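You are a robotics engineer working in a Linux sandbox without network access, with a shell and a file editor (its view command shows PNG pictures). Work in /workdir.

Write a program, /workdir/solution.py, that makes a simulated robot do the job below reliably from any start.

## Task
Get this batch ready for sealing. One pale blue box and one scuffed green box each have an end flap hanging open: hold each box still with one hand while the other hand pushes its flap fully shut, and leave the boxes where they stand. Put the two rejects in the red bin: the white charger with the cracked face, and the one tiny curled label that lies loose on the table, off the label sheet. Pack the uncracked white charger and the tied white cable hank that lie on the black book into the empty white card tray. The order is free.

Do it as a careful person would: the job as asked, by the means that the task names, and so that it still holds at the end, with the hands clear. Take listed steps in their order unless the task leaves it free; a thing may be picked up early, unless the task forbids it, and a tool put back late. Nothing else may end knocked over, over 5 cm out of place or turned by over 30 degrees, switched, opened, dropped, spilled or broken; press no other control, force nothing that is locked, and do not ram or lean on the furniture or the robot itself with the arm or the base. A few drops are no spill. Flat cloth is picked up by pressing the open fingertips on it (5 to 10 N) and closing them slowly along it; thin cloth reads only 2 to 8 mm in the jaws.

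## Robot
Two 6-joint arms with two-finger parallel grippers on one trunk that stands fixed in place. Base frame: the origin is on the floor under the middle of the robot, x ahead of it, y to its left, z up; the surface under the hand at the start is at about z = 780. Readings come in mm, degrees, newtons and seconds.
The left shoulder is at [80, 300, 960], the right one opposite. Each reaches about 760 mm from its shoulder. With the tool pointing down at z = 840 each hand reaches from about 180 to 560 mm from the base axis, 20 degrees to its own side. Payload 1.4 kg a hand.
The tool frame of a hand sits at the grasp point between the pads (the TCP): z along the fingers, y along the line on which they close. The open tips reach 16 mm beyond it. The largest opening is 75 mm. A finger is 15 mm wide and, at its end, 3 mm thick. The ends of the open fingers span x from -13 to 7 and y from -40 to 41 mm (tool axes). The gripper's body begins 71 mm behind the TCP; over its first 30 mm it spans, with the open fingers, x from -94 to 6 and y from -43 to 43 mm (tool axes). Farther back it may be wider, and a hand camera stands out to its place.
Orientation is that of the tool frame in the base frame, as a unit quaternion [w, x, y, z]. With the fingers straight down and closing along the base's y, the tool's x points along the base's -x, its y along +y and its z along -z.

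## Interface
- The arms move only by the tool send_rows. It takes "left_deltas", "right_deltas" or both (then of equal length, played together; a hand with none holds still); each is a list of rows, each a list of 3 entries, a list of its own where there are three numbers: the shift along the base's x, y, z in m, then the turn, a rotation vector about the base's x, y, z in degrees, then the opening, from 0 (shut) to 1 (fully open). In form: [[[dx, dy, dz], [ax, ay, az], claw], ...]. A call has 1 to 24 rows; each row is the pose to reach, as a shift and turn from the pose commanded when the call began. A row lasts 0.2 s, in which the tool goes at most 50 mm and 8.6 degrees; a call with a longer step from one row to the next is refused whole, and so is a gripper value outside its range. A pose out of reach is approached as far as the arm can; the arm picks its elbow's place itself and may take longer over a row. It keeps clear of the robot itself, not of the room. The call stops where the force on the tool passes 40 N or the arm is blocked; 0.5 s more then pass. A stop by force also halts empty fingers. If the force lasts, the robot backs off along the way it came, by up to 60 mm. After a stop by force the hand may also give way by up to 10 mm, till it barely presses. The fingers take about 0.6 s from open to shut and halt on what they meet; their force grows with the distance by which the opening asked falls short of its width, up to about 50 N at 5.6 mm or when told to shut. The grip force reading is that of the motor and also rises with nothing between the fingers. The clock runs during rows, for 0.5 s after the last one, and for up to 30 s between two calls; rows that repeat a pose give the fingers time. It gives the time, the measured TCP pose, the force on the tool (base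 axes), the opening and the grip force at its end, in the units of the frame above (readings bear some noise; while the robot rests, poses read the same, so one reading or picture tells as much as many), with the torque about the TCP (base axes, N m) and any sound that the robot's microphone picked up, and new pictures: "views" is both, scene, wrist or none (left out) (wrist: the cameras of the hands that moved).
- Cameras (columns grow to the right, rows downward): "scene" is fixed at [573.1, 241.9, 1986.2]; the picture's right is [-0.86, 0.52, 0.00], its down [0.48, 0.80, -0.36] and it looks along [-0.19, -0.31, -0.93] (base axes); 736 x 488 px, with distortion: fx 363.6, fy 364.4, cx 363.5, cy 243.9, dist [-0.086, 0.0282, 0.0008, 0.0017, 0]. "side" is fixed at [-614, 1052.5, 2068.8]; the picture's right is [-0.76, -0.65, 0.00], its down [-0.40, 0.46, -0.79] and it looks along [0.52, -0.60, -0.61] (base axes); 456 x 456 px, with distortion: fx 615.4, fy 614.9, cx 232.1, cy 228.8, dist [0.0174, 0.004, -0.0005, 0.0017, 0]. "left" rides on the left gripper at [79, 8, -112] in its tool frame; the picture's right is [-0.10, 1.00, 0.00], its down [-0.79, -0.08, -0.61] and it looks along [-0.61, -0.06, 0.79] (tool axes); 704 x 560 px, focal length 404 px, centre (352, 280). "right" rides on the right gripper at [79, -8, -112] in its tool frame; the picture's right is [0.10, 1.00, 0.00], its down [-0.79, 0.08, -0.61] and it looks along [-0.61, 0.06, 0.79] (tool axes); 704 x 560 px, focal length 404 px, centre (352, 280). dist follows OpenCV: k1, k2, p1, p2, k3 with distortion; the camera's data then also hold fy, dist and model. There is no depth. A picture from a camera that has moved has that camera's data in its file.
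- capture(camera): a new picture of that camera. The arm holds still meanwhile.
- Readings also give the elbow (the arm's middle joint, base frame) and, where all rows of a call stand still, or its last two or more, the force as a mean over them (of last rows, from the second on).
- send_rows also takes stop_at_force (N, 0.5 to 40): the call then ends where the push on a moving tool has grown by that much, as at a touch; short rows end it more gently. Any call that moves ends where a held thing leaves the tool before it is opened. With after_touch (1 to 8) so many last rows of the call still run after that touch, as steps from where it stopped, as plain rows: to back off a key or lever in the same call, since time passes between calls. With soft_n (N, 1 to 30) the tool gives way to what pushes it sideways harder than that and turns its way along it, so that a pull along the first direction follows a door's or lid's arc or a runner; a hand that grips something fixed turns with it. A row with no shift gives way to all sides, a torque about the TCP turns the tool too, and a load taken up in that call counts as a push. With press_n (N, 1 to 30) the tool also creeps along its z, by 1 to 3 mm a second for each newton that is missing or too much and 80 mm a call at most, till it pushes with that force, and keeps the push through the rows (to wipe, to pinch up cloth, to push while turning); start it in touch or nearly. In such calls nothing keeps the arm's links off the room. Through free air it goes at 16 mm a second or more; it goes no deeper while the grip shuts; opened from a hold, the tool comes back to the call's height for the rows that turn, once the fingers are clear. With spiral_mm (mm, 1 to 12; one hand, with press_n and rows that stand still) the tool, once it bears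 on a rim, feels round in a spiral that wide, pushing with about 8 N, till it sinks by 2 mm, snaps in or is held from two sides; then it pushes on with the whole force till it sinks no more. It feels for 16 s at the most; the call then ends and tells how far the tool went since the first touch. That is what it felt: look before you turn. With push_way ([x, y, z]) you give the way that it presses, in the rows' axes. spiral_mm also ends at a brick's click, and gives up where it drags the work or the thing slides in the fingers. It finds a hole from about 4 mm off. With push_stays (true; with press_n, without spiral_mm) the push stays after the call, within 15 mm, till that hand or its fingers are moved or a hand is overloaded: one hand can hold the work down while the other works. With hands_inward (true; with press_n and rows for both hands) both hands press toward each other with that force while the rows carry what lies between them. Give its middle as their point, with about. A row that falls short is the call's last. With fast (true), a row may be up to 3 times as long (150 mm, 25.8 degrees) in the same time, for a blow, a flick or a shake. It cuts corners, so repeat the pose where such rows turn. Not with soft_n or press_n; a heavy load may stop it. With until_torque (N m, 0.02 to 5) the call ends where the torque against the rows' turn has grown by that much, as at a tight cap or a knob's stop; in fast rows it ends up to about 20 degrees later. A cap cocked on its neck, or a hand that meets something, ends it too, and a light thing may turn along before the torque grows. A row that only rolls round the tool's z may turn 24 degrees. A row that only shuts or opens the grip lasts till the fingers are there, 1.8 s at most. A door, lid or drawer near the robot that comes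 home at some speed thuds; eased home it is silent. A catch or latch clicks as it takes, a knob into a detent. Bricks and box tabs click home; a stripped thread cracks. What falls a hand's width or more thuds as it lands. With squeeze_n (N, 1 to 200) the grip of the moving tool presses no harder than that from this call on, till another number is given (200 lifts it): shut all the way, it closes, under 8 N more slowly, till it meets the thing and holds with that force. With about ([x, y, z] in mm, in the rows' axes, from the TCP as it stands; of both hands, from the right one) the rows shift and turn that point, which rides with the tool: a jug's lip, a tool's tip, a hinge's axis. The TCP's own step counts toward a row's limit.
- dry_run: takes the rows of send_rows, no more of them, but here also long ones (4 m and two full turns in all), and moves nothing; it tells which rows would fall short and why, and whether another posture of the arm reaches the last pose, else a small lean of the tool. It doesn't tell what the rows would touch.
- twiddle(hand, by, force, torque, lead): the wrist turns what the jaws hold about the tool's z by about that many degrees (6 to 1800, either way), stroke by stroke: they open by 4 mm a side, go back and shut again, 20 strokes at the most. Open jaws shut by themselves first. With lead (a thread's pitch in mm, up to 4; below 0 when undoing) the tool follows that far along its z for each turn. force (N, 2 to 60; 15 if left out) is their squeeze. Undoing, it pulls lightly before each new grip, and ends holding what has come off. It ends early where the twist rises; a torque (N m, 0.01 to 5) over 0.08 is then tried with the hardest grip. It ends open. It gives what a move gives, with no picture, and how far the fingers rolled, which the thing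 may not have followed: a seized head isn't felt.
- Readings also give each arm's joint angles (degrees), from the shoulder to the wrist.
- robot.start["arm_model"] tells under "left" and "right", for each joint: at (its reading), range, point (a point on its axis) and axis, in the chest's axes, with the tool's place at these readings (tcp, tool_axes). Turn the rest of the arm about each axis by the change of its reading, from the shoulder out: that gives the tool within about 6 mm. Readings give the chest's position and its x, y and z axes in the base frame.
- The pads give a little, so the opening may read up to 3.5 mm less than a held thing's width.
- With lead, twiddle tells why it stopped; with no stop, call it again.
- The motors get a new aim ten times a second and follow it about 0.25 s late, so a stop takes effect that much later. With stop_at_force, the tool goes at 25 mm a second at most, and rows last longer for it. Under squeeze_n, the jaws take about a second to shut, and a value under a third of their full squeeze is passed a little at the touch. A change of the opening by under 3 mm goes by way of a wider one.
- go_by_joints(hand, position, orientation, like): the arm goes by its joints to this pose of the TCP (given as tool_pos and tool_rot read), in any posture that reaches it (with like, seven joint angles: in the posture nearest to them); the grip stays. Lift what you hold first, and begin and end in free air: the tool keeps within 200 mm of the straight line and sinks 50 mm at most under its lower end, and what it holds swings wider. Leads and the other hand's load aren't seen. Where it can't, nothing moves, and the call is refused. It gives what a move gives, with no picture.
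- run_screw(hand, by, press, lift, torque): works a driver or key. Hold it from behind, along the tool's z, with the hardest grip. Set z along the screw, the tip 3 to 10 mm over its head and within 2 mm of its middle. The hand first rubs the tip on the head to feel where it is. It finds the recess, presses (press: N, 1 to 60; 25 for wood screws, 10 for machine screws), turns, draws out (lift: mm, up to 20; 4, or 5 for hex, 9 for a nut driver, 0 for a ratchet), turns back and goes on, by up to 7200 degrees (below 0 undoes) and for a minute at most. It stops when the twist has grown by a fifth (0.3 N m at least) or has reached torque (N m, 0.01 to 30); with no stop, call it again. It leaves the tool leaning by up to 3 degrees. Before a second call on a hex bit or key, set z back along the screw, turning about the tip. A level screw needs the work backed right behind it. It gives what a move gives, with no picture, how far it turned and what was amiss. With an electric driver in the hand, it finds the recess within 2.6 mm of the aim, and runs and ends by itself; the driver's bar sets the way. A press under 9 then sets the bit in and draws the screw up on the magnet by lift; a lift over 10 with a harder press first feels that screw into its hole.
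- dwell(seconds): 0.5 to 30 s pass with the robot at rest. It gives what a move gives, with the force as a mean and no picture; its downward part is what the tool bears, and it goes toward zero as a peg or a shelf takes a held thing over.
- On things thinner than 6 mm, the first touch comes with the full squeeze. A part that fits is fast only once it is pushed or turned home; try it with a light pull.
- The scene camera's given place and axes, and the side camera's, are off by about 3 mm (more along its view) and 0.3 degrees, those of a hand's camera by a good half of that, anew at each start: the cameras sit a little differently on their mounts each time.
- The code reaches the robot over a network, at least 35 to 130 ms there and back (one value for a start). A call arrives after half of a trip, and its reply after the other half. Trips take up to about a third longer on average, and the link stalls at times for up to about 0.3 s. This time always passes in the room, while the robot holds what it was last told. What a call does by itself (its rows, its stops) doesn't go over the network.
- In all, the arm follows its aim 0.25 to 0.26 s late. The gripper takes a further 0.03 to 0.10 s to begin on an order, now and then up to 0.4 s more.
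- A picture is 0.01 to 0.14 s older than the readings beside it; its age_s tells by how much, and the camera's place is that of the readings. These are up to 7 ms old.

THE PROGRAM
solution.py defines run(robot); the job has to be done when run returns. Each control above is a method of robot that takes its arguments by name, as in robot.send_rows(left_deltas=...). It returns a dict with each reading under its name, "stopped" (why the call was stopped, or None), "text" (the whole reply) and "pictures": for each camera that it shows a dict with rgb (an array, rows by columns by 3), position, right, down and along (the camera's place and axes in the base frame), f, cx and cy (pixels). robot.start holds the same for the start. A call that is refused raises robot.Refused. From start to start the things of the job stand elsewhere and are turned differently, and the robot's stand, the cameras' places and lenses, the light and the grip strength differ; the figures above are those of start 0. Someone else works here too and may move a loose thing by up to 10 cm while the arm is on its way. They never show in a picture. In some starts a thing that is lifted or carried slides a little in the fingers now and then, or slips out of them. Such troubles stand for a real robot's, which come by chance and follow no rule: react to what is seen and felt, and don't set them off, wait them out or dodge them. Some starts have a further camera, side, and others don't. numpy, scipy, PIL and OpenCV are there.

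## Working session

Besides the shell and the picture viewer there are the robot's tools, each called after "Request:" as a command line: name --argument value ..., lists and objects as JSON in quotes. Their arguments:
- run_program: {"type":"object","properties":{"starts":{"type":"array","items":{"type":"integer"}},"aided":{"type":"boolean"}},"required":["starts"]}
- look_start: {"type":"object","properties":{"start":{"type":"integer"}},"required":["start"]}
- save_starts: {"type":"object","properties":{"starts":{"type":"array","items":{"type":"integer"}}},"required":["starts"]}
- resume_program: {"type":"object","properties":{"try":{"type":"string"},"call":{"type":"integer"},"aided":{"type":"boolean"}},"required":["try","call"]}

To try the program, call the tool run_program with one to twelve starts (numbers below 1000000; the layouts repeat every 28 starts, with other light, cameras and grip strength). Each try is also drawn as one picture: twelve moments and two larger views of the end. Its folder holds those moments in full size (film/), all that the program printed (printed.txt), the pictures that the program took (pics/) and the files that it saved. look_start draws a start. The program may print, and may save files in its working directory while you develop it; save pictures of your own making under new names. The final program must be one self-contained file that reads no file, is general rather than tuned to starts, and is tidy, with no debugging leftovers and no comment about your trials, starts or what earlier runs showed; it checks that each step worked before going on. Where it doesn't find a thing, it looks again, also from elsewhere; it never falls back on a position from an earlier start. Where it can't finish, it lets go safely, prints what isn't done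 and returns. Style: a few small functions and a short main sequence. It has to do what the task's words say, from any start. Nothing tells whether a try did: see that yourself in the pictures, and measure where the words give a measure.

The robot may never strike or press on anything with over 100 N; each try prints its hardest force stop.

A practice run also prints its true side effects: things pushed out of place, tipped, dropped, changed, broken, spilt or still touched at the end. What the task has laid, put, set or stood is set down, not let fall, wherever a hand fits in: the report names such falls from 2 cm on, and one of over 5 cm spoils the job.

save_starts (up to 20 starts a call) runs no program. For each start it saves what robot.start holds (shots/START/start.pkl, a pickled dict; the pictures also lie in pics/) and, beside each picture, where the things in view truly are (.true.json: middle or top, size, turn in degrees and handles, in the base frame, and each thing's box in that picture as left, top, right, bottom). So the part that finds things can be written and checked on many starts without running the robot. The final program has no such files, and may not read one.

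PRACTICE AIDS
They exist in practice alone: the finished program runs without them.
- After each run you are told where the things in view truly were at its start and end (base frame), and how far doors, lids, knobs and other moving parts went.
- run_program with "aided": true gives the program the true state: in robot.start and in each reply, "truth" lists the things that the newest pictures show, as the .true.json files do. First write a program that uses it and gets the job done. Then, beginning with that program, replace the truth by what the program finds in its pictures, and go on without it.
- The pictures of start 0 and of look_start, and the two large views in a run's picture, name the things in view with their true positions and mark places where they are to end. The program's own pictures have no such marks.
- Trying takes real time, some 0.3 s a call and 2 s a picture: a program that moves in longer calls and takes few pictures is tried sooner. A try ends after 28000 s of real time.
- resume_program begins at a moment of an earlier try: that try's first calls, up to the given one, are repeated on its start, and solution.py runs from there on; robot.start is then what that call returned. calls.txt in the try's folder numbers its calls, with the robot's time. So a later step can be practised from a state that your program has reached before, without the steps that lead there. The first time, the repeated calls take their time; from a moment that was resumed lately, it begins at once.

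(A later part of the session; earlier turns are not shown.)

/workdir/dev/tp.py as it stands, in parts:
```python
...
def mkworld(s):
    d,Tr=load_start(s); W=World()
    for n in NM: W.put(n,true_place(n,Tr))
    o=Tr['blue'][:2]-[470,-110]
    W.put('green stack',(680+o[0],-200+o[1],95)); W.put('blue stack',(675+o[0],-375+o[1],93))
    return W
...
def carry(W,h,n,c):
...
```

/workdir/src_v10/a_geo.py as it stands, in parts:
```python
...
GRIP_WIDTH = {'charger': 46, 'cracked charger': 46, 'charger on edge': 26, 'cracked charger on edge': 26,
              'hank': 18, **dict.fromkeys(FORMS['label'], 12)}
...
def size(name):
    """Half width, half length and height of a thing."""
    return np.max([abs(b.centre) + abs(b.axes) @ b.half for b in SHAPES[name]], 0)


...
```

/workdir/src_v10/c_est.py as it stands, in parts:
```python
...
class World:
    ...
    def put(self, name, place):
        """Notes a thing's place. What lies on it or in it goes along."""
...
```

View /workdir/m.png

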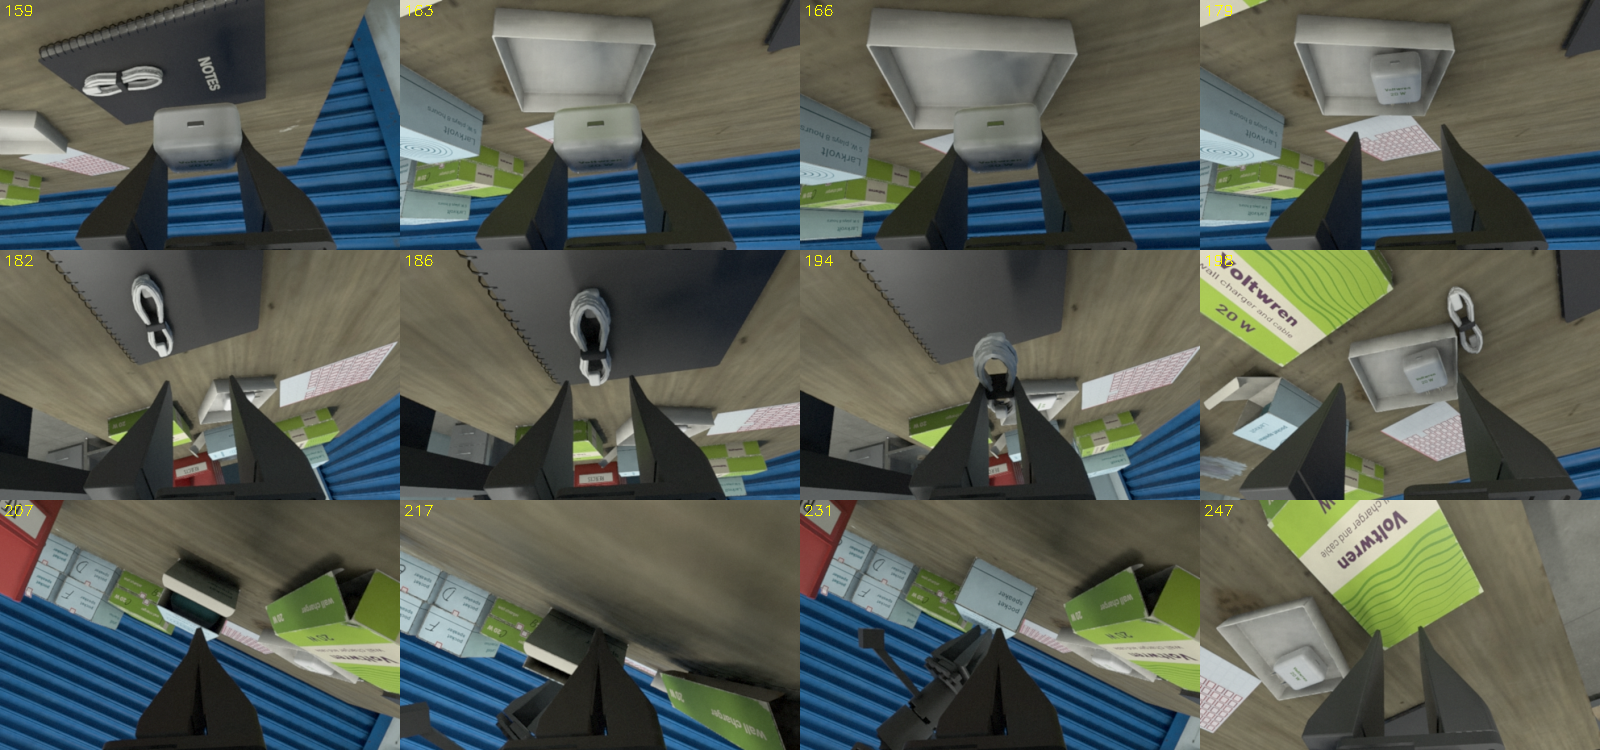

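```bash
cd /workdir/dev; cat > t33.py <<'EOF'
from tp import *
W=mkworld(9)
print({k:np.round(v) for k,v in W.places.items()})
W.put('tray',(588,34,159)); W.put('charger',(604,54,79)); W.put('hank',(565,123,85))
print(W.bases)
print(size('tray'),size('hank'),GRIP_WIDTH)
t=time.time();print(carry(W,'left','hank','tray'),time.time()-t)
EOF
OMP_NUM_THREADS=1 python3 t33.py; cat ../src/c_est.py | sed -n 1,400p | grep -n "def \|^class"; sed -n '/^class World/,/^def /p' ../src/c_est.py; grep -n "SHAPES\b" -A30 ../src/a_geo.py ../src/b_vis.py | sed -n 1,90p
```

```text
{'blue box': array([ 570., -160.,  -90.]), 'green box': array([420.,  10.,   0.]), 'book': array([550., 320.,   0.]), 'tray': array([588.,  38., 156.]), 'bin': array([ 419., -446., -177.]), 'charger': array([502., 368.,  78.]), 'cracked charger': array([ 538., -279.,   76.]), 'hank': array([524., 279., 174.]), 'label': array([ 476., -300.,  -90.]), 'green stack': array([ 780., -250.,   95.]), 'blue stack': array([ 775., -425.,   93.])}
{'blue box': np.float64(780.0), 'green box': np.float64(780.0), 'book': np.float64(780.0), 'tray': np.float64(780.0), 'bin': np.float64(780.0), 'charger': np.float64(782.0), 'cracked charger': np.float64(780.0), 'hank': np.float64(780.3115680099347), 'label': np.float64(780.0), 'green stack': np.float64(780.0), 'blue stack': np.float64(780.0)}
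[54.5 61.  27. ] [11.7 42.8 14. ] {'charger': 46, 'cracked charger': 46, 'charger on edge': 26, 'cracked charger on edge': 26, 'hank': 18, 'label': 12, 'label bent over': 12, 'label face down': 12, 'label flat': 12}
hank:  !!! the left hand has no way there 0.507725715637207
15:def outline(name):
25:def corrected(hand, pose, error):
32:def across(pixels):
38:def edge_strength(picture, pixels, gap):
44:def mount_shift(hand, picture):
51:    def score(shifts):
61:class World:
64:    def __init__(self):
74:    def forget(self, index, keep=0.):
80:    def arm_moved(self, hand, before, after):
85:    def put(self, name, place):
97:    def lose(self, name, point):
102:    def point(self, name, local=(0, 0, 0)):
107:    def blocks(self, name):
110:    def beside(self, name, points):
117:    def holds(self, container, name):
120:    def support(self, name, points):
125:    def obstacles(self):
133:    def screened(self, name, eye):
139:    def true_pose(self, hand, reading):
142:    def reading(self, hand, pose):
150:    def visible_edges(self, picture):
163:    def observe(self, picture, camera, aim):
165:        def pixels(state):
173:        def slopes(state):
199:    def fine_fit(self, picture, pixels, slope, state, reach):
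215:def rough_fit(picture, pixels, slope, cov, spread):
class World:
    """The places of things and the errors of arms and scene camera, in one Kalman filter."""

    def __init__(self):
        spreads = {'left': ARM_SPREAD, 'right': ARM_SPREAD, 'scene': SCENE_SPREAD,
                   **dict.fromkeys(LANDMARKS, (12, 12, 4))}
        ends = np.cumsum([len(s) for s in spreads.values()])
        self.slot = {name: np.arange(end - len(s), end) for (name, s), end in zip(spreads.items(), ends)}
        self.spread = np.concatenate(list(spreads.values()))
        self.state, self.cov = np.zeros(ends[-1]), np.diag(self.spread ** 2)
        self.places, self.bases, self.trace, self.misses = {}, {}, None, 0
        self.flaps = dict.fromkeys(FLAPS, HANGING)

    def forget(self, index, keep=0.):
        """Lets entries of the state lose part or all of their certainty."""
        self.cov[index] *= keep
        self.cov[:, index] *= keep
        self.cov[index, index] += (1 - keep ** 2) * self.spread[index] ** 2

    def arm_moved(self, hand, before, after):
        way = norm(after[0] - before[0]) / 200 + norm(turn_between(before[1], after[1])) / 50
        self.state[self.slot[hand][11:]] *= np.exp(-way)
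        self.forget(self.slot[hand][11:], np.exp(-way))

    def put(self, name, place):
        """Notes a thing's place. What lies on it or in it goes along."""
        for other in list(GRIP_WIDTH) * (name in SUPPORTS):
            if self.holds(name, other):
                spin = place[2] - self.places[name][2]
                self.places[other] = place + rot('z', spin) @ (self.places[other] - self.places[name])
        self.places[name] = np.array(place)
        self.bases[name] = self.support(name, np.array([place]))[0]
        if name in LANDMARKS:
            self.state[self.slot[name]] = place
            self.forget(self.slot[name])

    def lose(self, name, point):
        """Drops a thing's place, and notes where to begin looking for it."""
        self.places.pop(name, None)
        self.trace = point[:2]

    def point(self, name, local=(0, 0, 0)):
        """A point of a thing, given in its own axes."""
        x, y, yaw = self.places[name]
        return np.asarray(local) @ rot('z', yaw).T + (x, y, self.bases[name])

    def blocks(self, name):
        return placed(shape(name, self.flaps.get(name, 0)), self.places[name], self.bases[name])

    def beside(self, name, points):
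        """How far points lie beside a thing, seen from above; below 0 over it."""
        gaps = np.full(len(points), np.inf)
        for b in self.blocks(name) if name in self.places else ():
            gaps = np.minimum(gaps, distance(np.c_[points[:, :2], np.full(len(points), b.centre[2])], b))
        return gaps

    def holds(self, container, name):
        return name in self.places and self.beside(container, self.places[name][None])[0] < 0

    def support(self, name, points):
        """The height of what a thing would lie on at these points. Over an edge it lies aslant."""
        return TABLE + sum(rise * np.clip(1 - (self.beside(under, points) - 4) / size(name)[0], 0, 1)
                           for under, rise in SUPPORTS.items() if name in GRIP_WIDTH) + 0 * points[:, 0]

    def obstacles(self):
        """Blocks to stay clear of. What the fingertips may come down on is set a little lower."""
        found = ROOM
        for name, place in self.places.items():
            blocks = SOLIDS.get(name, shape(name, self.flaps.get(name, 0)))
            found = found + placed(blocks, place, self.bases[name])
        return found

    def screened(self, name, eye):
        """Whether something taller stands between an eye and a part of a thing."""
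        points = self.point(name, grid((-1, 1), (-1, 1), [1]) * size(name))
        return any(hidden(points, eye, b).any() for b in self.obstacles()
                   if b.centre[2] + b.half[2] > points[0, 2] + 10)

    def true_pose(self, hand, reading):
        return corrected(hand, reading, self.state[self.slot[hand]])

    def reading(self, hand, pose):
        """What a hand reads in a true pose."""
        position, axes = pose
        for _ in range(3):
            reached = self.true_pose(hand, (position, axes))
            position, axes = position + pose[0] - reached[0], pose[1] @ inverse(reached[1]) @ axes
        return position, axes

    def visible_edges(self, picture):
        """For each landmark, the pieces of edge that the picture should show."""
        everything = [b for name in self.places for b in self.blocks(name)]
        pieces = {}
        for name in (n for n in LANDMARKS if n in self.places):
            points = self.point(name, OUTLINES[name])
            pixels = picture.project(points)
            shown = np.isfinite(picture.sample(pixels)).all((1, 2)) & (norm(pixels[:, 0] - pixels[:, 4]) > 3)
            shown &= (points[:, 2] - picture.position) @ picture.axes[:, 2] > 30
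            shown &= ~np.any([hidden(points[:, 2], picture.position, b) for b in everything], 0)
            pieces[name] = OUTLINES[name][shown]
        return pieces

    def observe(self, picture, camera, aim):
        """Matches the landmarks' edges in a picture. aim gives its camera's pose for an error."""
        def pixels(state):
            picture.position, picture.axes = aim(state[self.slot[camera]])
            points = [np.zeros((0, 5, 3))]
            for name, local in pieces.items():
                x, y, yaw = state[self.slot[name]]
                points.append(local @ rot('z', yaw).T + (x, y, TABLE))
            return picture.project(np.concatenate(points))

        def slopes(state):
            result, here = np.zeros((len(pixels(state)), 2, len(state))), pixels(state)[:, 2]
            for i in np.concatenate([self.slot[name] for name in (camera,) + LANDMARKS]):
                result[..., i] = (pixels(state + 1e-3 * (np.arange(len(state)) == i))[:, 2] - here) / 1e-3
            return result

        state, share = self.state, 0
        for stage in range(3):
            picture.position, picture.axes = aim(state[self.slot[camera]])
            pieces = self.visible_edges(picture)
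            if len(pixels(state)) < 8:
                break
            slope = slopes(state)
            if stage == 0:
                spread = np.median(np.sqrt(np.einsum('nij,jk,nik->n', slope, self.cov, slope)))
                if spread > 6:
                    state = state + rough_fit(picture, pixels(state), slope, self.cov, spread)
                continue
            for reach in ((min(2 * spread + 3, 10), 5), (4, 3))[stage - 1]:
                state, cov, share = self.fine_fit(picture, pixels(state), slope, state, reach)
        if share > .4:
            self.state, self.cov = state, cov
            self.places.update({n: state[self.slot[n]] for n in LANDMARKS if n in self.places})
        picture.position, picture.axes = aim(self.state[self.slot[camera]])
        return share > .4

    def fine_fit(self, picture, pixels, slope, state, reach):
        """One robust filter step toward the strongest edges within reach; also the share that fits."""
        offsets, normal = span(reach, .25), across(pixels)
        strength = np.nan_to_num(edge_strength(picture, pixels + offsets[:, None, None, None] * normal, 1))
        best = (strength * np.exp(-.5 * (offsets[:, None] / reach) ** 2)).argmax(0)
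        trust = strength.max(0) ** 2 / (strength.max(0) ** 2 + .02)
        slope = (normal @ slope)[:, 0]
        wanted = offsets[best] + slope @ (state - self.state)
        for _ in range(4):
            miss = wanted - slope @ (state - self.state)
            weight = .5 * trust / (1 + (3 * miss / reach) ** 2)
            cov = np.linalg.inv(np.linalg.inv(self.cov) + slope.T @ (slope * weight[:, None]))
            state = self.state + cov @ slope.T @ (weight * wanted)
        return state, (cov + cov.T) / 2, np.mean((abs(miss) < 1.5) & (trust > .3))


def rough_fit(picture, pixels, slope, cov, spread):
../src/a_geo.py:119:SHAPES = {
../src/a_geo.py-120-    'blue box': [block(41.5, 66.5, (0, 61), BLUE)],
../src/a_geo.py-121-    'green box': [block(58.5, 75.5, (1.5, 35), GREEN), block(58.5, (-44.5, -4.5), (35, 35), WHITE)],
../src/a_geo.py-122-    'blue stack': [block(89, 67, (0, 122), BLUE)],
../src/a_geo.py-123-    'green stack': [block(58.5, 75.5, (0, 72), GREEN)],
../src/a_geo.py-124-    'book': [block(74.4, 105.2, (1.5, 12.6), BLACK)],
../src/a_geo.py-125-    'sheet': [block(70, 98.5, (0, .4), WHITE)],
../src/a_geo.py-126-    'tray': [block(54.5, 61, (0, 27), WHITE)],
../src/a_geo.py-127-    'bin': [block(73, 115, (0, 125), RED)._replace(dip=60)],
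../src/a_geo.py-128-    **dict.fromkeys(('charger', 'cracked charger'), [CHARGER]),
../src/a_geo.py-129-    **dict.fromkeys(('charger on edge', 'cracked charger on edge'), [ON_EDGE]),
../src/a_geo.py-130-    'hank': [strand(side * a, side * b) for side in grid((-1, 1), (-1, 1))
../src/a_geo.py-131-             for a, b in (((6, 6), (9.7, 25)), ((9.7, 25), (2.5, 42)))],
../src/a_geo.py-132-    'label': folded_label(0, 0),
../src/a_geo.py-133-    'label bent over': folded_label(0, 0, 125),
../src/a_geo.py-134-    'label face down': folded_label(212, 4.8),
../src/a_geo.py-135-    'label flat': folded_label(0, 0, 0),
../src/a_geo.py-136-}
../src/a_geo.py-137-FLAPS = {'blue box': Flap((0, -66.5, 0), 60, 1, WHITE, 13),
../src/a_geo.py-138-         'green box': Flap((0, -75.5, 34.5), 33.7, -1, GREEN, 0)}
../src/a_geo.py-139-HANGING = 50.
../src/a_geo.py-140-# Things that do not look the same after half a turn.
../src/a_geo.py-141-ONE_WAY = (*FLAPS, 'label', 'label bent over')
../src/a_geo.py-142-# The things to carry: as they lie at first, and as they may lie after a fall.
../src/a_geo.py-143-FORMS = {'charger': ('charger', 'charger on edge'), 'hank': ('hank',),
../src/a_geo.py-144-         'cracked charger': ('cracked charger', 'cracked charger on edge'),
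../src/a_geo.py-145-         'label': ('label', 'label bent over', 'label face down', 'label flat')}
../src/a_geo.py-146-REJECTS = FORMS['cracked charger'] + FORMS['label']
../src/a_geo.py-147-GRIP_WIDTH = {'charger': 46, 'cracked charger': 46, 'charger on edge': 26, 'cracked charger on edge': 26,
../src/a_geo.py-148-              'hank': 18, **dict.fromkeys(FORMS['label'], 12)}
../src/a_geo.py-149-SUPPORTS = {'book': 13, 'tray': 2, 'bin': 4}
--
../src/a_geo.py:168:        return SHAPES[name]
../src/a_geo.py-169-    hinge, length, sense, colour, tab = FLAPS[name]
../src/a_geo.py:170:    half, hung = SHAPES[name][0].half[0] - 1.5, (colour, hinge, sense * flap_angle)
../src/a_geo.py-171-    flap = [block(half, .3, sorted((0, sense * length)), *hung)]
../src/a_geo.py:172:    return SHAPES[name] + flap + [block(half - 2, (0, tab), (length, length), *hung)] * (tab > 0)
../src/a_geo.py-173-
../src/a_geo.py-174-
../src/a_geo.py-175-def size(name):
../src/a_geo.py-176-    """Half width, half length and height of a thing."""
../src/a_geo.py:177:    return np.max([abs(b.centre) + abs(b.axes) @ b.half for b in SHAPES[name]], 0)
../src/a_geo.py-178-
../src/a_geo.py-179-
../src/a_geo.py-180-def distance(points, b):
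../src/a_geo.py-181-    """Signed distance of points from a block."""
../src/a_geo.py-182-    over = abs((points - b.centre) @ b.axes) - b.half
../src/a_geo.py-183-    return norm(np.maximum(over, 0)) + np.minimum(over.max(-1), 0)
../src/a_geo.py-184-
../src/a_geo.py-185-
../src/a_geo.py-186-def edges(b, spacing):
../src/a_geo.py-187-    """Short pieces of a block's edges: middle, half of the piece, and the two faces' normals."""
../src/a_geo.py-188-    pieces = []
../src/a_geo.py-189-    for k, s, t in itertools.product(range(3), (-1, 1), (-1, 1)):
../src/a_geo.py-190-        along, one, two = np.roll(np.eye(3), -k, 0) * [[1], [s], [t]]
../src/a_geo.py-191-        count = int(np.ceil(2 * b.half[k] / spacing)) if b.half[k] > 2 else 0
../src/a_geo.py-192-        for i in range(count):
../src/a_geo.py-193-            middle = (one + two + along * ((2 * i + 1) / count - 1)) * b.half
../src/a_geo.py-194-            middle[2] -= b.dip * ((k, s, t) == (0, -1, 1))
../src/a_geo.py-195-            pieces.append((middle, along * b.half / count, one, two))
../src/a_geo.py-196-    return np.array(pieces).transpose(1, 0, 2)
../src/a_geo.py-197-
../src/a_geo.py-198-
../src/a_geo.py-199-def hidden(points, eye, b):
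../src/a_geo.py-200-    """Whether a block lies between the eye and each point."""
../src/a_geo.py-201-    start = (eye - b.centre) @ b.axes
../src/a_geo.py-202-    ray = (points - eye) @ b.axes + 1e-9
../src/a_geo.py-203-    cuts = (np.array([-1, 1])[:, None, None] * np.maximum(b.half - 1, .01) - start) / ray
../src/a_geo.py-204-    enter, leave = cuts.min(0).max(-1), cuts.max(0).min(-1)
../src/a_geo.py-205-    return (enter < leave) & (enter < .99) & (leave > 0)
../src/a_geo.py-206-
../src/a_geo.py-207-
--
../src/b_vis.py:139:    colour, tones = np.array(SHAPES[name][0].colour), picture.at(points)
../src/b_vis.py-140-    tone = np.tanh(3 * tones @ colour[0] * match(tones, colour)).reshape(len(xs), len(ys))
../src/b_vis.py-141-    shown = np.isfinite(tone)
../src/b_vis.py-142-
../src/b_vis.py-143-    def blurred(width):
../src/b_vis.py-144-        weight = gaussian_filter(shown.astype(float), width / step)
../src/b_vis.py-145-        return gaussian_filter(np.nan_to_num(tone), width / step) / np.maximum(weight, .05)
../src/b_vis.py-146-
../src/b_vis.py-147-    width = np.sqrt(size(name)[:2].prod())
../src/b_vis.py-148-    return points[np.argsort((blurred(1.5 * width) - blurred(.5 * width)).ravel()), :2]
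../src/b_vis.py-149-
../src/b_vis.py-150-
../src/b_vis.py-151-def locate(picture, name, area, base, flap_angle, allowed):
../src/b_vis.py-152-    """The best place for a thing in an area, and its likeness there."""
../src/b_vis.py-153-    blocks, radius = shape(name, flap_angle), norm(size(name)[:2])
../src/b_vis.py-154-    finest = picture.pixel_size(np.r_[area.mean(0)[:2], TABLE])
../src/b_vis.py-155-    gap = max(np.sqrt(size(name)[:2].min()) * .9, finest)
```

```bash
cd /workdir/dev; python3 - <<'EOF'
import cv2,numpy as np
a=cv2.imread('/workdir/runs/081_start3033/pics/198_left.png')
a=cv2.resize((255*(a/255)**.75).astype(np.uint8),None,fx=1.6,fy=1.6)
cv2.imwrite('/workdir/m2.png',a)
EOF
cat ../src/e_arm.py ../src/f_find.py
```

```text
# ---------------------------------------------------------------- moving

class Arm:
    """One arm with its camera. It is given true poses and sends the rows that lead there."""

    def __init__(self, robot, world, hand):
        self.robot, self.world, self.hand = robot, world, hand
        self.other, self.load, self.opening, self.zero = None, None, 75, np.zeros(3)
        self.way_down, self.preload, self.berth = [], None, 2
        self.note(robot.start)
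        picture, (position, axes) = Picture(robot.start['pictures'][hand]), self.reading
        self.eye = (picture.position - position) @ axes, axes.T @ picture.axes
        self.seen_from = self.reading

    def note(self, reply):
        w, x, y, z = reply[self.hand + '_tool_rot']
        self.reading = np.array(reply[self.hand + '_tool_pos']), Rotation.from_quat([x, y, z, w]).as_matrix()
        self.width, self.reply = reply[self.hand + '_width'], reply

    @property
    def pose(self):
        return self.world.true_pose(self.hand, self.reading)

    def coords(self, pose):
        return arm_coords(self.hand, *self.world.reading(self.hand, pose))

    def posed(self, coords):
        return self.world.true_pose(self.hand, arm_pose(self.hand, coords))

    def send(self, poses, step=45, **options):
        """Goes through poses in rows no longer than step; tells why it was stopped, if it was.

        A stop ends the pressing of both arms.
        """
        path = [self.reading]
        for pose in poses:
            (position, axes), goal = path[-1], self.world.reading(self.hand, pose)
            shift, spin = goal[0] - position, turn_between(axes, goal[1])
            count = int(max(norm(shift) / step, norm(spin) / 8)) + 1
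            path += [(position + shift * k / count, turn(spin * k / count) @ axes) for k in range(1, count + 1)]
        for first in range(0, len(path) - 1, 24):
            position, axes = path[first]
            rows = [[((p - position) / 1000).tolist(), turn_between(axes, a).tolist(), self.opening / 75]
                    for p, a in path[first + 1:first + 25]]
            reply = self.robot.send_rows(**{self.hand + '_deltas': rows}, **options)
            self.note(reply)
            self.other.note(reply)
            self.check_load()
            if 'the other arm' in reply['text']:
                self.berth = self.other.berth = min(self.berth + 4, 18)
            if reply['stopped'] or 'out of reach' in reply['text']:
                self.preload = self.other.preload = None
                return reply['stopped'] or 'out of reach'
        return None

    def check_load(self):
        if self.load and (self.width < GRIP_WIDTH[self.load.name] - 13 or 'left the tool' in self.reply['text']):
            name, self.load = self.load.name, None
            self.world.lose(name, self.pose[0])
            raise Trouble('the %s slipped from the fingers' % name)

    def move(self, poses, step=45):
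        """Goes through free air; tells whether the arm reached all the poses."""
        stopped = self.send(poses, step)
        if stopped and stopped != 'out of reach':
            raise Trouble('the %s hand was stopped: %s' % (self.hand, stopped))
        return not stopped

    def settle(self, pose, tolerance):
        """Works off what friction and sag leave between the hand and a pose in free air.

        The tolerance is one number, or one for each axis.
        """
        for _ in range(6):
            near = norm((self.pose[0] - pose[0]) / tolerance) < 1
            if near and norm(turn_between(self.pose[1], pose[1])) < np.max(tolerance) or not self.move([pose], 20):
                break
        if norm(self.pose[0] - pose[0]) > 20:
            raise Trouble('the %s hand does not get there' % self.hand)

    def go(self, pose, tolerance):
        """Goes slowly to a pose in free air."""
        self.move([pose], 8)
        self.settle(pose, tolerance)

    def creep(self, pose, way, give, **options):
        """Goes on to a pose along a way till the hand lags by give; tells how far it stays short.

        Once the hand bears on something, it only pushes straight on.
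        """
        lag, limit = 0, np.inf
        for _ in range(5):
            short = way @ (pose[0] - self.pose[0])
            step = np.clip(short, 0, limit)
            position, axes = self.pose if lag > 7 else (pose[0] - short * way, pose[1])
            stopped = self.send([(position + step * way, axes)], 4.5, **options)
            miss = pose[0] - self.pose[0]
            lag, limit = lag + step - short + way @ miss + 15 * bool(stopped), 8
            if lag > give or (way @ miss < 1.8 and (lag > 7 or norm(np.cross(way, miss)) < 1.8)):
                break
        return way @ miss

    def travel(self, goal, opening=None):
        """Goes over everything to a pose. An empty hand takes the given opening on the way."""
        self.leave()
        if opening is not None and not self.load:
            self.opening = opening
        for _ in range(3):
            if self.move(zip(*plan_route(self, goal, max(self.width, self.opening)))):
                return self.settle(goal, 6)
        if norm(self.pose[0] - goal[0]) > 20:
            raise Trouble('the %s hand does not get there' % self.hand)

    def press(self, touch, beyond):
        """Bears on what it touches in one pose by asking for one beyond it, till it leaves."""
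        self.preload = touch[0] - beyond[0], touch[1] @ inverse(beyond[1])
        self.move([touch, beyond, beyond], 5)

    def leave(self):
        """Eases off and goes back up the way that the hand came down, stop by stop."""
        if self.preload:
            (shift, spin), self.preload = self.preload, None
            self.move([(self.pose[0] + shift, spin @ self.pose[1])], 6)
        while self.way_down:
            *self.way_down, pose = self.way_down
            if pose[0][2] > self.pose[0][2] + 12:
                self.go(pose, 6)

    def grip(self, opening, squeeze=200):
        self.opening = opening
        self.send([self.pose], squeeze_n=squeeze)

    def rise(self, height):
        position, axes = self.pose
        self.move([self.posed(within_reach(self.coords((position + height * UP, axes))))], 15)

    def park(self):
        goal = self.posed((80 * SIDE[self.hand], 270, 190, 10, 0, 0))
        if norm(goal[0] - self.pose[0]) > 30:
            self.travel(goal)

    def capture(self):
        """A picture in the tool frame."""
        picture = Picture(self.robot.capture(camera=self.hand)['pictures'][self.hand])
        picture.position, picture.axes = self.eye
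        picture.tones -= self.zero
        return picture

    def frame(self, picture, reading):
        """Sets a picture into the room, the hand blanked out; gives its camera's pose for any error."""
        def aim(error):
            position, axes = corrected(self.hand, reading, error)
            return position + axes @ self.eye[0], axes @ self.eye[1]

        picture.position, picture.axes = self.eye
        for hull in hand_hulls(self.width):
            picture.blank(hull, 4)
        if self.load:
            picture.blank(corners(self.load), 14)
        self.world.arm_moved(self.hand, self.seen_from, reading)
        self.seen_from = reading
        picture.position, picture.axes = aim(self.world.state[self.world.slot[self.hand]])
        return aim

    def look(self):
        """A new picture, after learning from the landmarks in it."""
        picture = self.capture()
        self.world.observe(picture, self.hand, self.frame(picture, self.reading))
        return picture


def park(*arms):
    """Takes the arms out to their sides, whichever can go first."""
    for arm in arms * 2:
        with suppress(Trouble):
            arm.park()
# ---------------------------------------------------------------- finding

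TABLE_AREA = np.array([(220, -740, -190), (820, 640, 190)])
SURVEY = {'left': (('book', 0), ('tray', -40), ('green box', 30), ('blue box', -20)),
          'right': (('blue box', 30), ('green box', -30), ('cracked charger', 40), ('bin', -20))}
# The likeness from which a thing counts as seen, and under which a container counts as gone.
SEEN = {'blue box': .42, 'green box': .42, 'blue stack': .3, 'green stack': .3, 'book': .42, 'sheet': .42,
        'tray': .45, 'bin': .6, 'hank': .38, 'label': .58, 'label bent over': .8, 'label face down': .8,
        'label flat': .68, **dict.fromkeys(FORMS['charger'] + FORMS['cracked charger'], .48)}
GONE = {'tray': .28, 'bin': .6}


def apart(a, b):
    """How far two places differ, a degree counting like a millimetre."""
    return max(norm(a[:2] - b[:2]), abs(wrap(a[2] - b[2])))


def may_lie_on(name, under):
    return name in GRIP_WIDTH and under in (('bin',) if name in REJECTS else ('book', 'tray'))


def best_place(world, picture, name, area):
    """Where in an area a thing shows best, off the other things, and how well."""
    def allowed(points):
        if name in FLAPS:
            return np.max([norm(points - root(hand)[:2]) for hand in SIDE], 0) < 735
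        others = [other for other in world.places if other != name and not may_lie_on(name, other)
                  and not may_lie_on(other, name)]
        return np.all([points[:, 0] > 200] + [world.beside(other, points) > 3 for other in others], 0)

    if name == 'bin':
        return locate_bin(picture, area)
    if name in FLAPS and name in world.places:
        area = np.c_[area[:, :2], around(world.places[name], 0, min(np.ptp(area[:, 2]) / 2, 60))[:, 2]]
    place, score = locate(picture, name, area, partial(world.support, name), world.flaps.get(name, 0), allowed)
    if name in world.places and name not in ONE_WAY:
        place[2] = world.places[name][2] + wrap(place[2] - world.places[name][2], 180)
    return place, score


def find(world, picture, name, area, strictness=1.):
    """Takes a thing's place from a picture; tells whether it shows there."""
    place, score = best_place(world, picture, name, area)
    seen = score > strictness * SEEN[name]
    if seen:
        world.put(name, place)
    return seen


def in_place(world, picture, name):
    """Whether a landmark shows where it stood. Where it clearly shows better, it gets its new place."""
    known = world.places[name]
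    there = best_place(world, picture, name, around(known, 7, 4))[1]
    place, score = best_place(world, picture, name, around(known, 120, 45))
    moved = apart(place, known) > 8 and score > max(SEEN[name], there + (.05 if name == 'bin' else .12))
    if moved:
        world.put(name, place)
    world.forget(world.slot[name], .98)
    return not moved and there > GONE.get(name, -1)


def scene_picture(robot, world):
    """A picture of the scene camera, its pose corrected, and that pose for any error."""
    picture = Picture(robot.capture(camera='scene')['pictures']['scene'])
    picture.tones -= table_tone([picture])
    position, axes = picture.position, picture.axes

    def aim(error):
        return position + error[3:], turn(error[:3]) @ axes

    picture.position, picture.axes = aim(world.state[world.slot['scene']])
    return picture, aim


def overview(robot, world):
    """Finds the larger things in a picture of the scene camera."""
    picture, aim = scene_picture(robot, world)
    for name in ('blue box', 'green box', 'blue stack', 'green stack', 'book', 'sheet', 'tray', 'bin'):
        find(world, picture, name, TABLE_AREA)
    world.observe(picture, 'scene', aim)
    return picture


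def survey(arm):
    """Looks at the landmarks from several sides, to learn the arm's errors and its camera's."""
    world, shots = arm.world, []
    for name, twist in SURVEY[arm.hand]:
        if name in world.places:
            with suppress(Trouble):
                arm.travel(plan_view(arm, world.point(name), twist), 75)
            shots.append((arm.capture(), arm.reading, name))
    mean = copy.copy(shots[0][0])
    mean.tones = np.mean([picture.tones for picture, *_ in shots], 0)
    arm.eye = arm.eye[0] + mount_shift(arm.hand, mean), arm.eye[1]
    for picture, reading, _ in shots:
        world.observe(picture, arm.hand, arm.frame(picture, reading))
    arm.zero = table_tone([picture for picture, *_ in shots])
    for picture, _, name in shots:
        picture.tones -= arm.zero
        if name in LANDMARKS:
            in_place(world, picture, name)
    return shots[0][0]


def sight(arm, name, close=False):
    """Looks from where the hand is and updates a thing's place; tells whether it may still be there."""
    world = arm.world
    if name not in LANDMARKS:
        picture, place = arm.look(), world.places[name]
        return (world.screened(name, picture.position)
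                or not close and find(world, picture, name, around(place, 120))
                or find(world, picture, name, around(place, 20 if close else 6, 25), .6))
    picture = arm.capture()
    aim = arm.frame(picture, arm.reading)
    steady = arm.other.preload is not None or in_place(world, picture, name)
    world.observe(picture, arm.hand, aim)
    return steady


def hints(arm, name):
    """Points to look at for a thing: where it was, what the scene camera shows, then all over."""
    world = arm.world
    if name in world.places:
        yield world.places[name][:2]
    elif world.trace is not None:
        yield world.trace
    if may_lie_on(name, 'book') and 'book' in world.places:
        yield from world.point('book', grid([0], (-55, 55), [0]))[:, :2]
    park(arm, arm.other)
    picture = scene_picture(arm.robot, world)[0]
    if 'label' in name:
        others = set(world.places) - {name}
        yield from [point for point in specks(picture, TABLE_AREA)
                    if not any(world.beside(other, point[None])[0] < 8 for other in others)][:6]
    else:
        yield best_place(world, picture, name, TABLE_AREA)[0][:2]
    if may_lie_on(name, 'bin') and 'bin' in world.places and world.trace is not None:
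        yield from world.point('bin', grid([0], (-60, 60), [0]))[:, :2]
    yield from grid((380, 560), np.arange(550, -250, -180) * SIDE[arm.hand])


def look_for(arm, forms, point):
    """Looks at a point, and once more at a doubtful find. Gives the form that shows, if one does."""
    world = arm.world
    for _ in range(2):
        arm.travel(plan_view(arm, np.r_[point, TABLE]), 75)
        picture = arm.look()
        fits = {form: best_place(world, picture, form, around(point, 130)) for form in forms}
        form = max(fits, key=lambda form: fits[form][1] / SEEN[form])
        place, score = fits[form]
        fell_here = world.trace is not None and norm(place[:2] - world.trace) < 60
        if score > SEEN[form] * (.85 if fell_here else 1):
            world.put(form, place)
            return form
        if score < .8 * SEEN[form] or norm(place[:2] - point) < 20:
            break
        point = place[:2]
    return None


def search(arm, *forms):
    """Finds a thing anew and gives its form. The bin is too large for a hand's camera to show both its ends."""
    if forms == ('bin',):
        park(arm, arm.other)
        if find(arm.world, scene_picture(arm.robot, arm.world)[0], 'bin', TABLE_AREA):
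            return 'bin'
    for point in hints(arm, forms[0]):
        with suppress(Trouble):
            if form := look_for(arm, forms, point):
                return form
    raise Missing('the %s was not found' % forms[0])


def stayed_behind(world, picture, name, place):
    """Whether a thing still shows where it was to be taken from. A missed pinch leaves the label in any form."""
    if 'label' not in name:
        return find(world, picture, name, around(place, 30))
    return (any(find(world, picture, form, around(place, 30)) for form in dict.fromkeys(('label flat', 'label', name)))
            or find(world, picture, 'label bent over', around(place, 10, 30), .7))


def lies_there(world, picture, name, container):
    """Whether something stands out from the red of the bin, or the tray's even floor, where a thing should lie."""
    xs, ys = (span(max(half + 4, 30 * (container == 'bin'), 20), 1) for half in size(name)[:2])
    points = world.point(name, grid(xs, ys, [size(name)[2] / 2]))
    tones = picture.at(points).reshape(len(xs), len(ys), 3)
    if container == 'bin':
        walls, least = BIN_WALLS[1:], size(name)[:2].prod() / 4
        odd = (tones[..., 2].ravel() < .25) & (world.beside('bin', points) < -5)
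    else:
        walls, least = [wall._replace(half=wall.half + 6) for wall in SOLIDS[container]], 30
        odd = norm(tones - gaussian_filter(tones, (3, 3, 0))).ravel() > .15
    for wall in placed(walls, world.places[container]):
        odd &= ~hidden(points, picture.position, wall)
    return odd.sum() > least


def clings(arm):
    """Whether something paler than the fingers, and not red, shows at their tips against the bin."""
    picture, (position, axes) = arm.capture(), arm.pose
    window = grid(span(11, 1) - 1, span(arm.width / 2 + 14, 1), [TIP[2]])
    eye = position + axes @ picture.position
    beyond = eye + 4 * (window - picture.position) @ axes.T
    backed = np.any([hidden(beyond, eye, wall) for wall in placed(BIN_WALLS, arm.world.places['bin'], TABLE - 12)], 0)
    tones = picture.at(window)
    fingers = picture.at(grid([3], np.array([-1, 1]) * (arm.width / 2 + 4), (-20, -12, -4)))
    return (backed & (tones[:, 2] < .4) & (tones[:, 0] > np.median(fingers[:, 0]) + .45)).sum() > 20


def shows_shut(world, picture, name):
    """Whether a box's colour covers its end up to the top, and nothing of the table before it."""
    half_x, half_y, top = size(name)
    rows = [(-half_y - 7, 0)] + [(-half_y, z) for z in np.linspace(top / 2, top - 5, 4)]
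    tones = picture.at(world.point(name, [grid(span(half_x - 10, 3), [y], [z]) for y, z in rows]))
    alike = match(tones, np.array(SHAPES[name][0].colour))
    coloured = (alike > .2).sum(1) > (alike <= .2).sum(1)
    return coloured[1:].all() and not coloured[0]
```

View /workdir/m2.png

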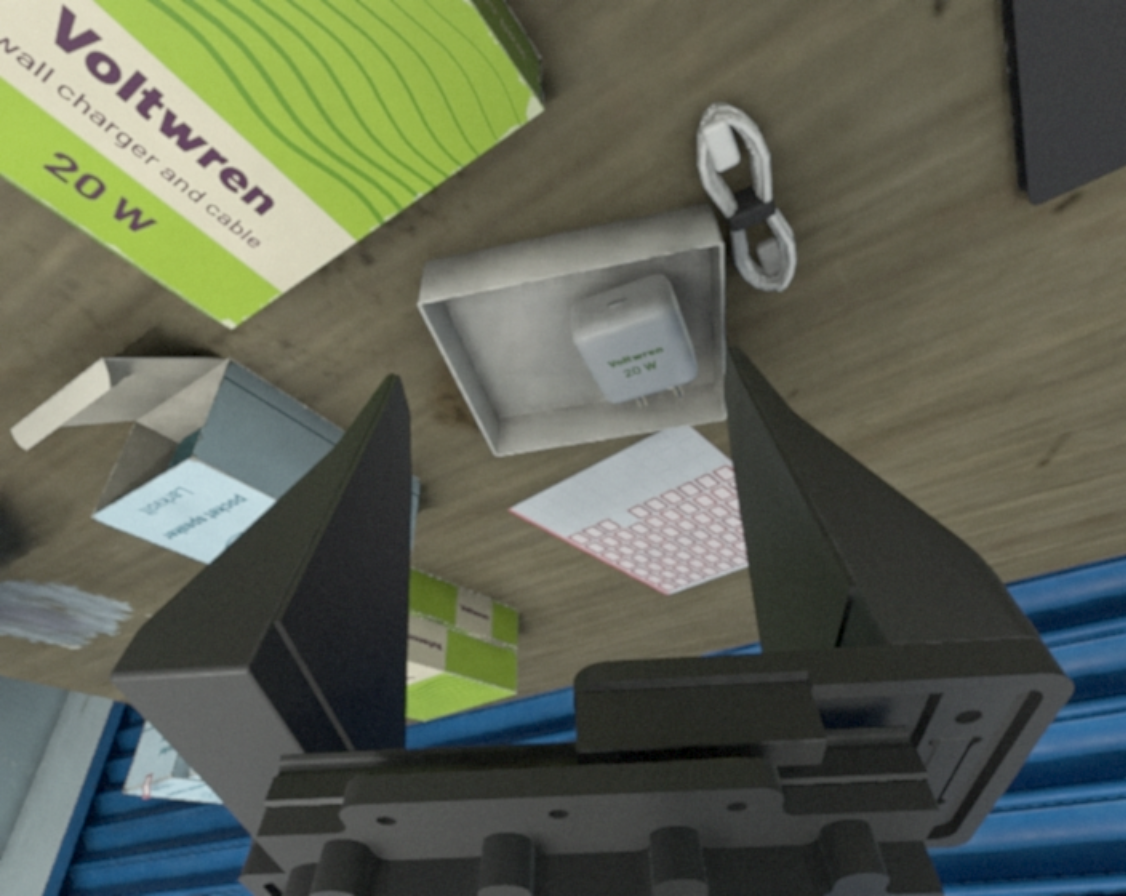

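```bash
cd /workdir; cp -r src src_v11; sed -n 60,118p src/a_geo.py; sed -n 149,166p src/a_geo.py; cat dev/ed.py; cat dev/mk.sh; cat dev/tv.py | head -20; ls dev
```

```text
def norm(vectors):
    return np.linalg.norm(vectors, axis=-1)


def grid(*axes):
    return np.stack(np.meshgrid(*axes, indexing='ij'), -1).reshape(-1, len(axes)).astype(float)


def span(limit, step):
    count = int(limit / step + 1e-6)
    return np.arange(-count, count + 1) * float(step)


def azimuth(vector):
    return np.degrees(np.arctan2(vector[..., 1], vector[..., 0]))


# ---------------------------------------------------------------- the things, as blocks

# Tones are (brightness, blueness, redness). A colour gives weights under which it stands out
# by about 1, its tone beside the table's, and how far that tone may stray.
WHITE = (.9, 1.5, 0), (.6, .21, -.05), (1.1, .2, .2)
BLACK = (-.5, 3.2, 0), (-.5, .23, -.06), (.7, .2, .2)
BLUE = (.25, 1.25, -1.9), (.6, .35, -.2), (1.5, .25, .15)
GREEN = (.2, -1.3, -1.5), (.3, -.42, -.26), (1.5, .35, .2)
RED = (0, 0, 1.3), (-.3, -.2, .8), (1.5, .5, .5)

Block = namedtuple('Block', 'centre half axes colour dip rounding', defaults=[0, .01])
Flap = namedtuple('Flap', 'hinge length sense colour tab')


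def block(x, y, z, colour=None, hinge=(0, 0, 0), angle=0):
    """A block over the given ranges (one number: from -n to n), turned about a hinge along x."""
    low, high = np.array([(-r, r) if np.isscalar(r) else r for r in (x, y, z)], float).T
    axes = rot('x', angle)
    return Block(hinge + axes @ ((low + high) / 2), (high - low) / 2, axes, colour)


def placed(blocks, place, base=TABLE):
    axes = rot('z', place[2])
    return [b._replace(centre=axes @ b.centre + (*place[:2], base), axes=axes @ b.axes) for b in blocks]


def strand(a, b):
    return placed([block(norm(b - a) / 2, 2, (2, 14), WHITE)], (*(a + b) / 2, azimuth(b - a)), 0)[0]


def folded_label(angle, height, curl=64):
    """The label's two halves, printed side up at angle 0, with their fold at this height."""
    return [block(6, y, 0, WHITE, (0, 0, height), angle - rise) for y, rise in (((0, 9), 0), ((-9, 0), curl))]


CHARGER = block(22.8, 25.7, (.2, 25.8), WHITE)._replace(rounding=5)
PINS = block(10.5, 44, (12, 14))
ON_EDGE = block(12.8, 24.3, (.2, 48.5), WHITE)._replace(rounding=5)
BIN_WALLS = [block(72, (-114, 110), (0, 4)), block(74, (104, 114), (0, 125)), block(72, (-114, -110), (0, 65)),
             *[block(x, (-115, 110), (0, 125)) for x in ((-74, -70), (70, 74))],
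             *[block(x, (-117, -112), (0, 125)) for x in ((-74, -58), (58, 74))]]
SUPPORTS = {'book': 13, 'tray': 2, 'bin': 4}
# What the hands keep clear of, where that differs from what the cameras see.
SOLIDS = {
    'blue stack': [block(99, 77, (0, 125))],
    'green stack': [block(67, 84, (0, 76))],
    'book': [block(75, 105, (-20, 8))],
    'tray': [block(x, 67, (-20, 27)) for x in ((-60, -52), (52, 60))]
            + [block(60, y, (-20, 27)) for y in ((-67, -59), (59, 67))],
    'bin': [wall._replace(half=wall.half + (3, 3, 0)) for wall in BIN_WALLS[1:]],
    **dict.fromkeys(('charger', 'cracked charger'), [CHARGER, PINS]),
    **dict.fromkeys(('charger on edge', 'cracked charger on edge'), [ON_EDGE, block(1, 44, (12, 34))]),
    'hank': [block(11, 43, (1, 15))],
    'sheet': [],
}
ROOM = [block(2000, 2000, (0, TABLE - 5)), block((-100, 180), 430, (TABLE, 900))]


def shape(name, flap_angle=HANGING):
import os
def sub(p,a,b,n=1):
    p=os.path.join('/workdir/src',p); s=open(p).read(); assert a in s,(p,a); open(p,'w').write(s.replace(a,b) if n==0 else s.replace(a,b,n))
def func(p,name,new):
    """replace a top-level function or a method"""
    import re
    p=os.path.join('/workdir/src',p); s=open(p).read()
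    m=re.search(r'^( *)def %s\('%name,s,re.M); assert m,name
    ind=m.group(1); e=re.compile(r'\n+(?= {0,%d}[^ \n])'%len(ind)).search(s,s.index('\n',m.end()))
    end=e.start() if e else len(s.rstrip('\n'))
    new=new.strip('\n')
    if not new: s=s[:m.start()]+s[end:].lstrip('\n')
    else: s=s[:m.start()]+new+s[end:]
    open(p,'w').write(s)
cd /workdir/src; python3 -c "
import glob
open('/workdir/dev/sol.py','w').write('\n\n'.join(open(f).read().rstrip('\n')+'\n' for f in sorted(glob.glob('[a-z]_*.py'))))"
cat /workdir/dev/sol.py /workdir/dev/wrap.py > /workdir/solution.py
from util import load_start, load_run, STARTS
from sol import *
import time,sys
np.set_printoptions(precision=1,suppress=True,linewidth=200)
NM={'blue box':'blue','green box':'green','book':'book','tray':'tray','bin':'bin','charger':'charger','cracked charger':'reject','hank':'hank','label':'label'}
def true_place(name,Tr):
    t=Tr[NM[name]].copy()
    off={'charger':9,'cracked charger':9,'label':-4.5}.get(name,0)
    t[:2]+=(rot('z',t[2])@[0,off,0])[:2]; return t
def draw(im,pic,blocks,col,k=1):
    for b in blocks:
        m,p,o,t=edges(b,1000)
        for a,c in zip(m-p,m+p):
            u=pic.project(np.array([a,c])@b.axes.T+b.centre)*k
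            cv2.line(im,tuple((u[0]*8).astype(int)),tuple((u[1]*8).astype(int)),col,1,cv2.LINE_AA,3)
def reach(p): return np.maximum(norm(p-(60,300)),norm(p-(60,-300)))<735
def scene_test(d,Tr,tag):
    pic=Picture(d).balance(); im=cv2.resize(d['rgb'][...,::-1],None,fx=3,fy=3,interpolation=cv2.INTER_CUBIC); out=[]; known=[]
    for name in ('blue box','green box','book','tray','bin','cracked charger'):
        area=(220,760,-720,620); z=TABLE
aid.py
b.py
b0.py
b1.py
b2.py
base0.py
c1.py
c2.py
c3.py
c4.py
c5.py
c6.py
c7.py
cal.py
cal2.py
cl.pkl
cl.py
cl2.py
cl3.py
cl4.py
col.py
crop.py
ds.py
e.py
e1.py
e2.py
e3.py
e4.py
e5.py
e6.py
ed.py
errfit.py
errfit2.py
errs.pkl
ex.py
f.txt
f1.py
fit0.py
fl.py
g9.py
h1.py
hand.py
i1.py
jaw.py
k1.py
k2.py
k3.py
k4.py
k5.py
k6.py
k7.py
kin.py
l1.py
l2.py
l3.py
l4.py
lg.py
lv.pkl
lv.py
mc.py
mk.sh
ml.py
mm.py
mont.py
mq.py
o1.txt
o2.txt
p1.py
p2.py
p3.py
q1.py
q2.py
raw.py
sag.py
self.pkl
shape.py
shape2.py
sm.py
sol.py
t1.py
t2.py
t3.py
t33.py
t4.py
t5.py
t6.py
t7.py
t8.py
t9.py
tb.py
tc.py
tc2.py
te.py
tg.py
tp.py
tv.py
util.py
vb.py
wrap.py
xh.py
```

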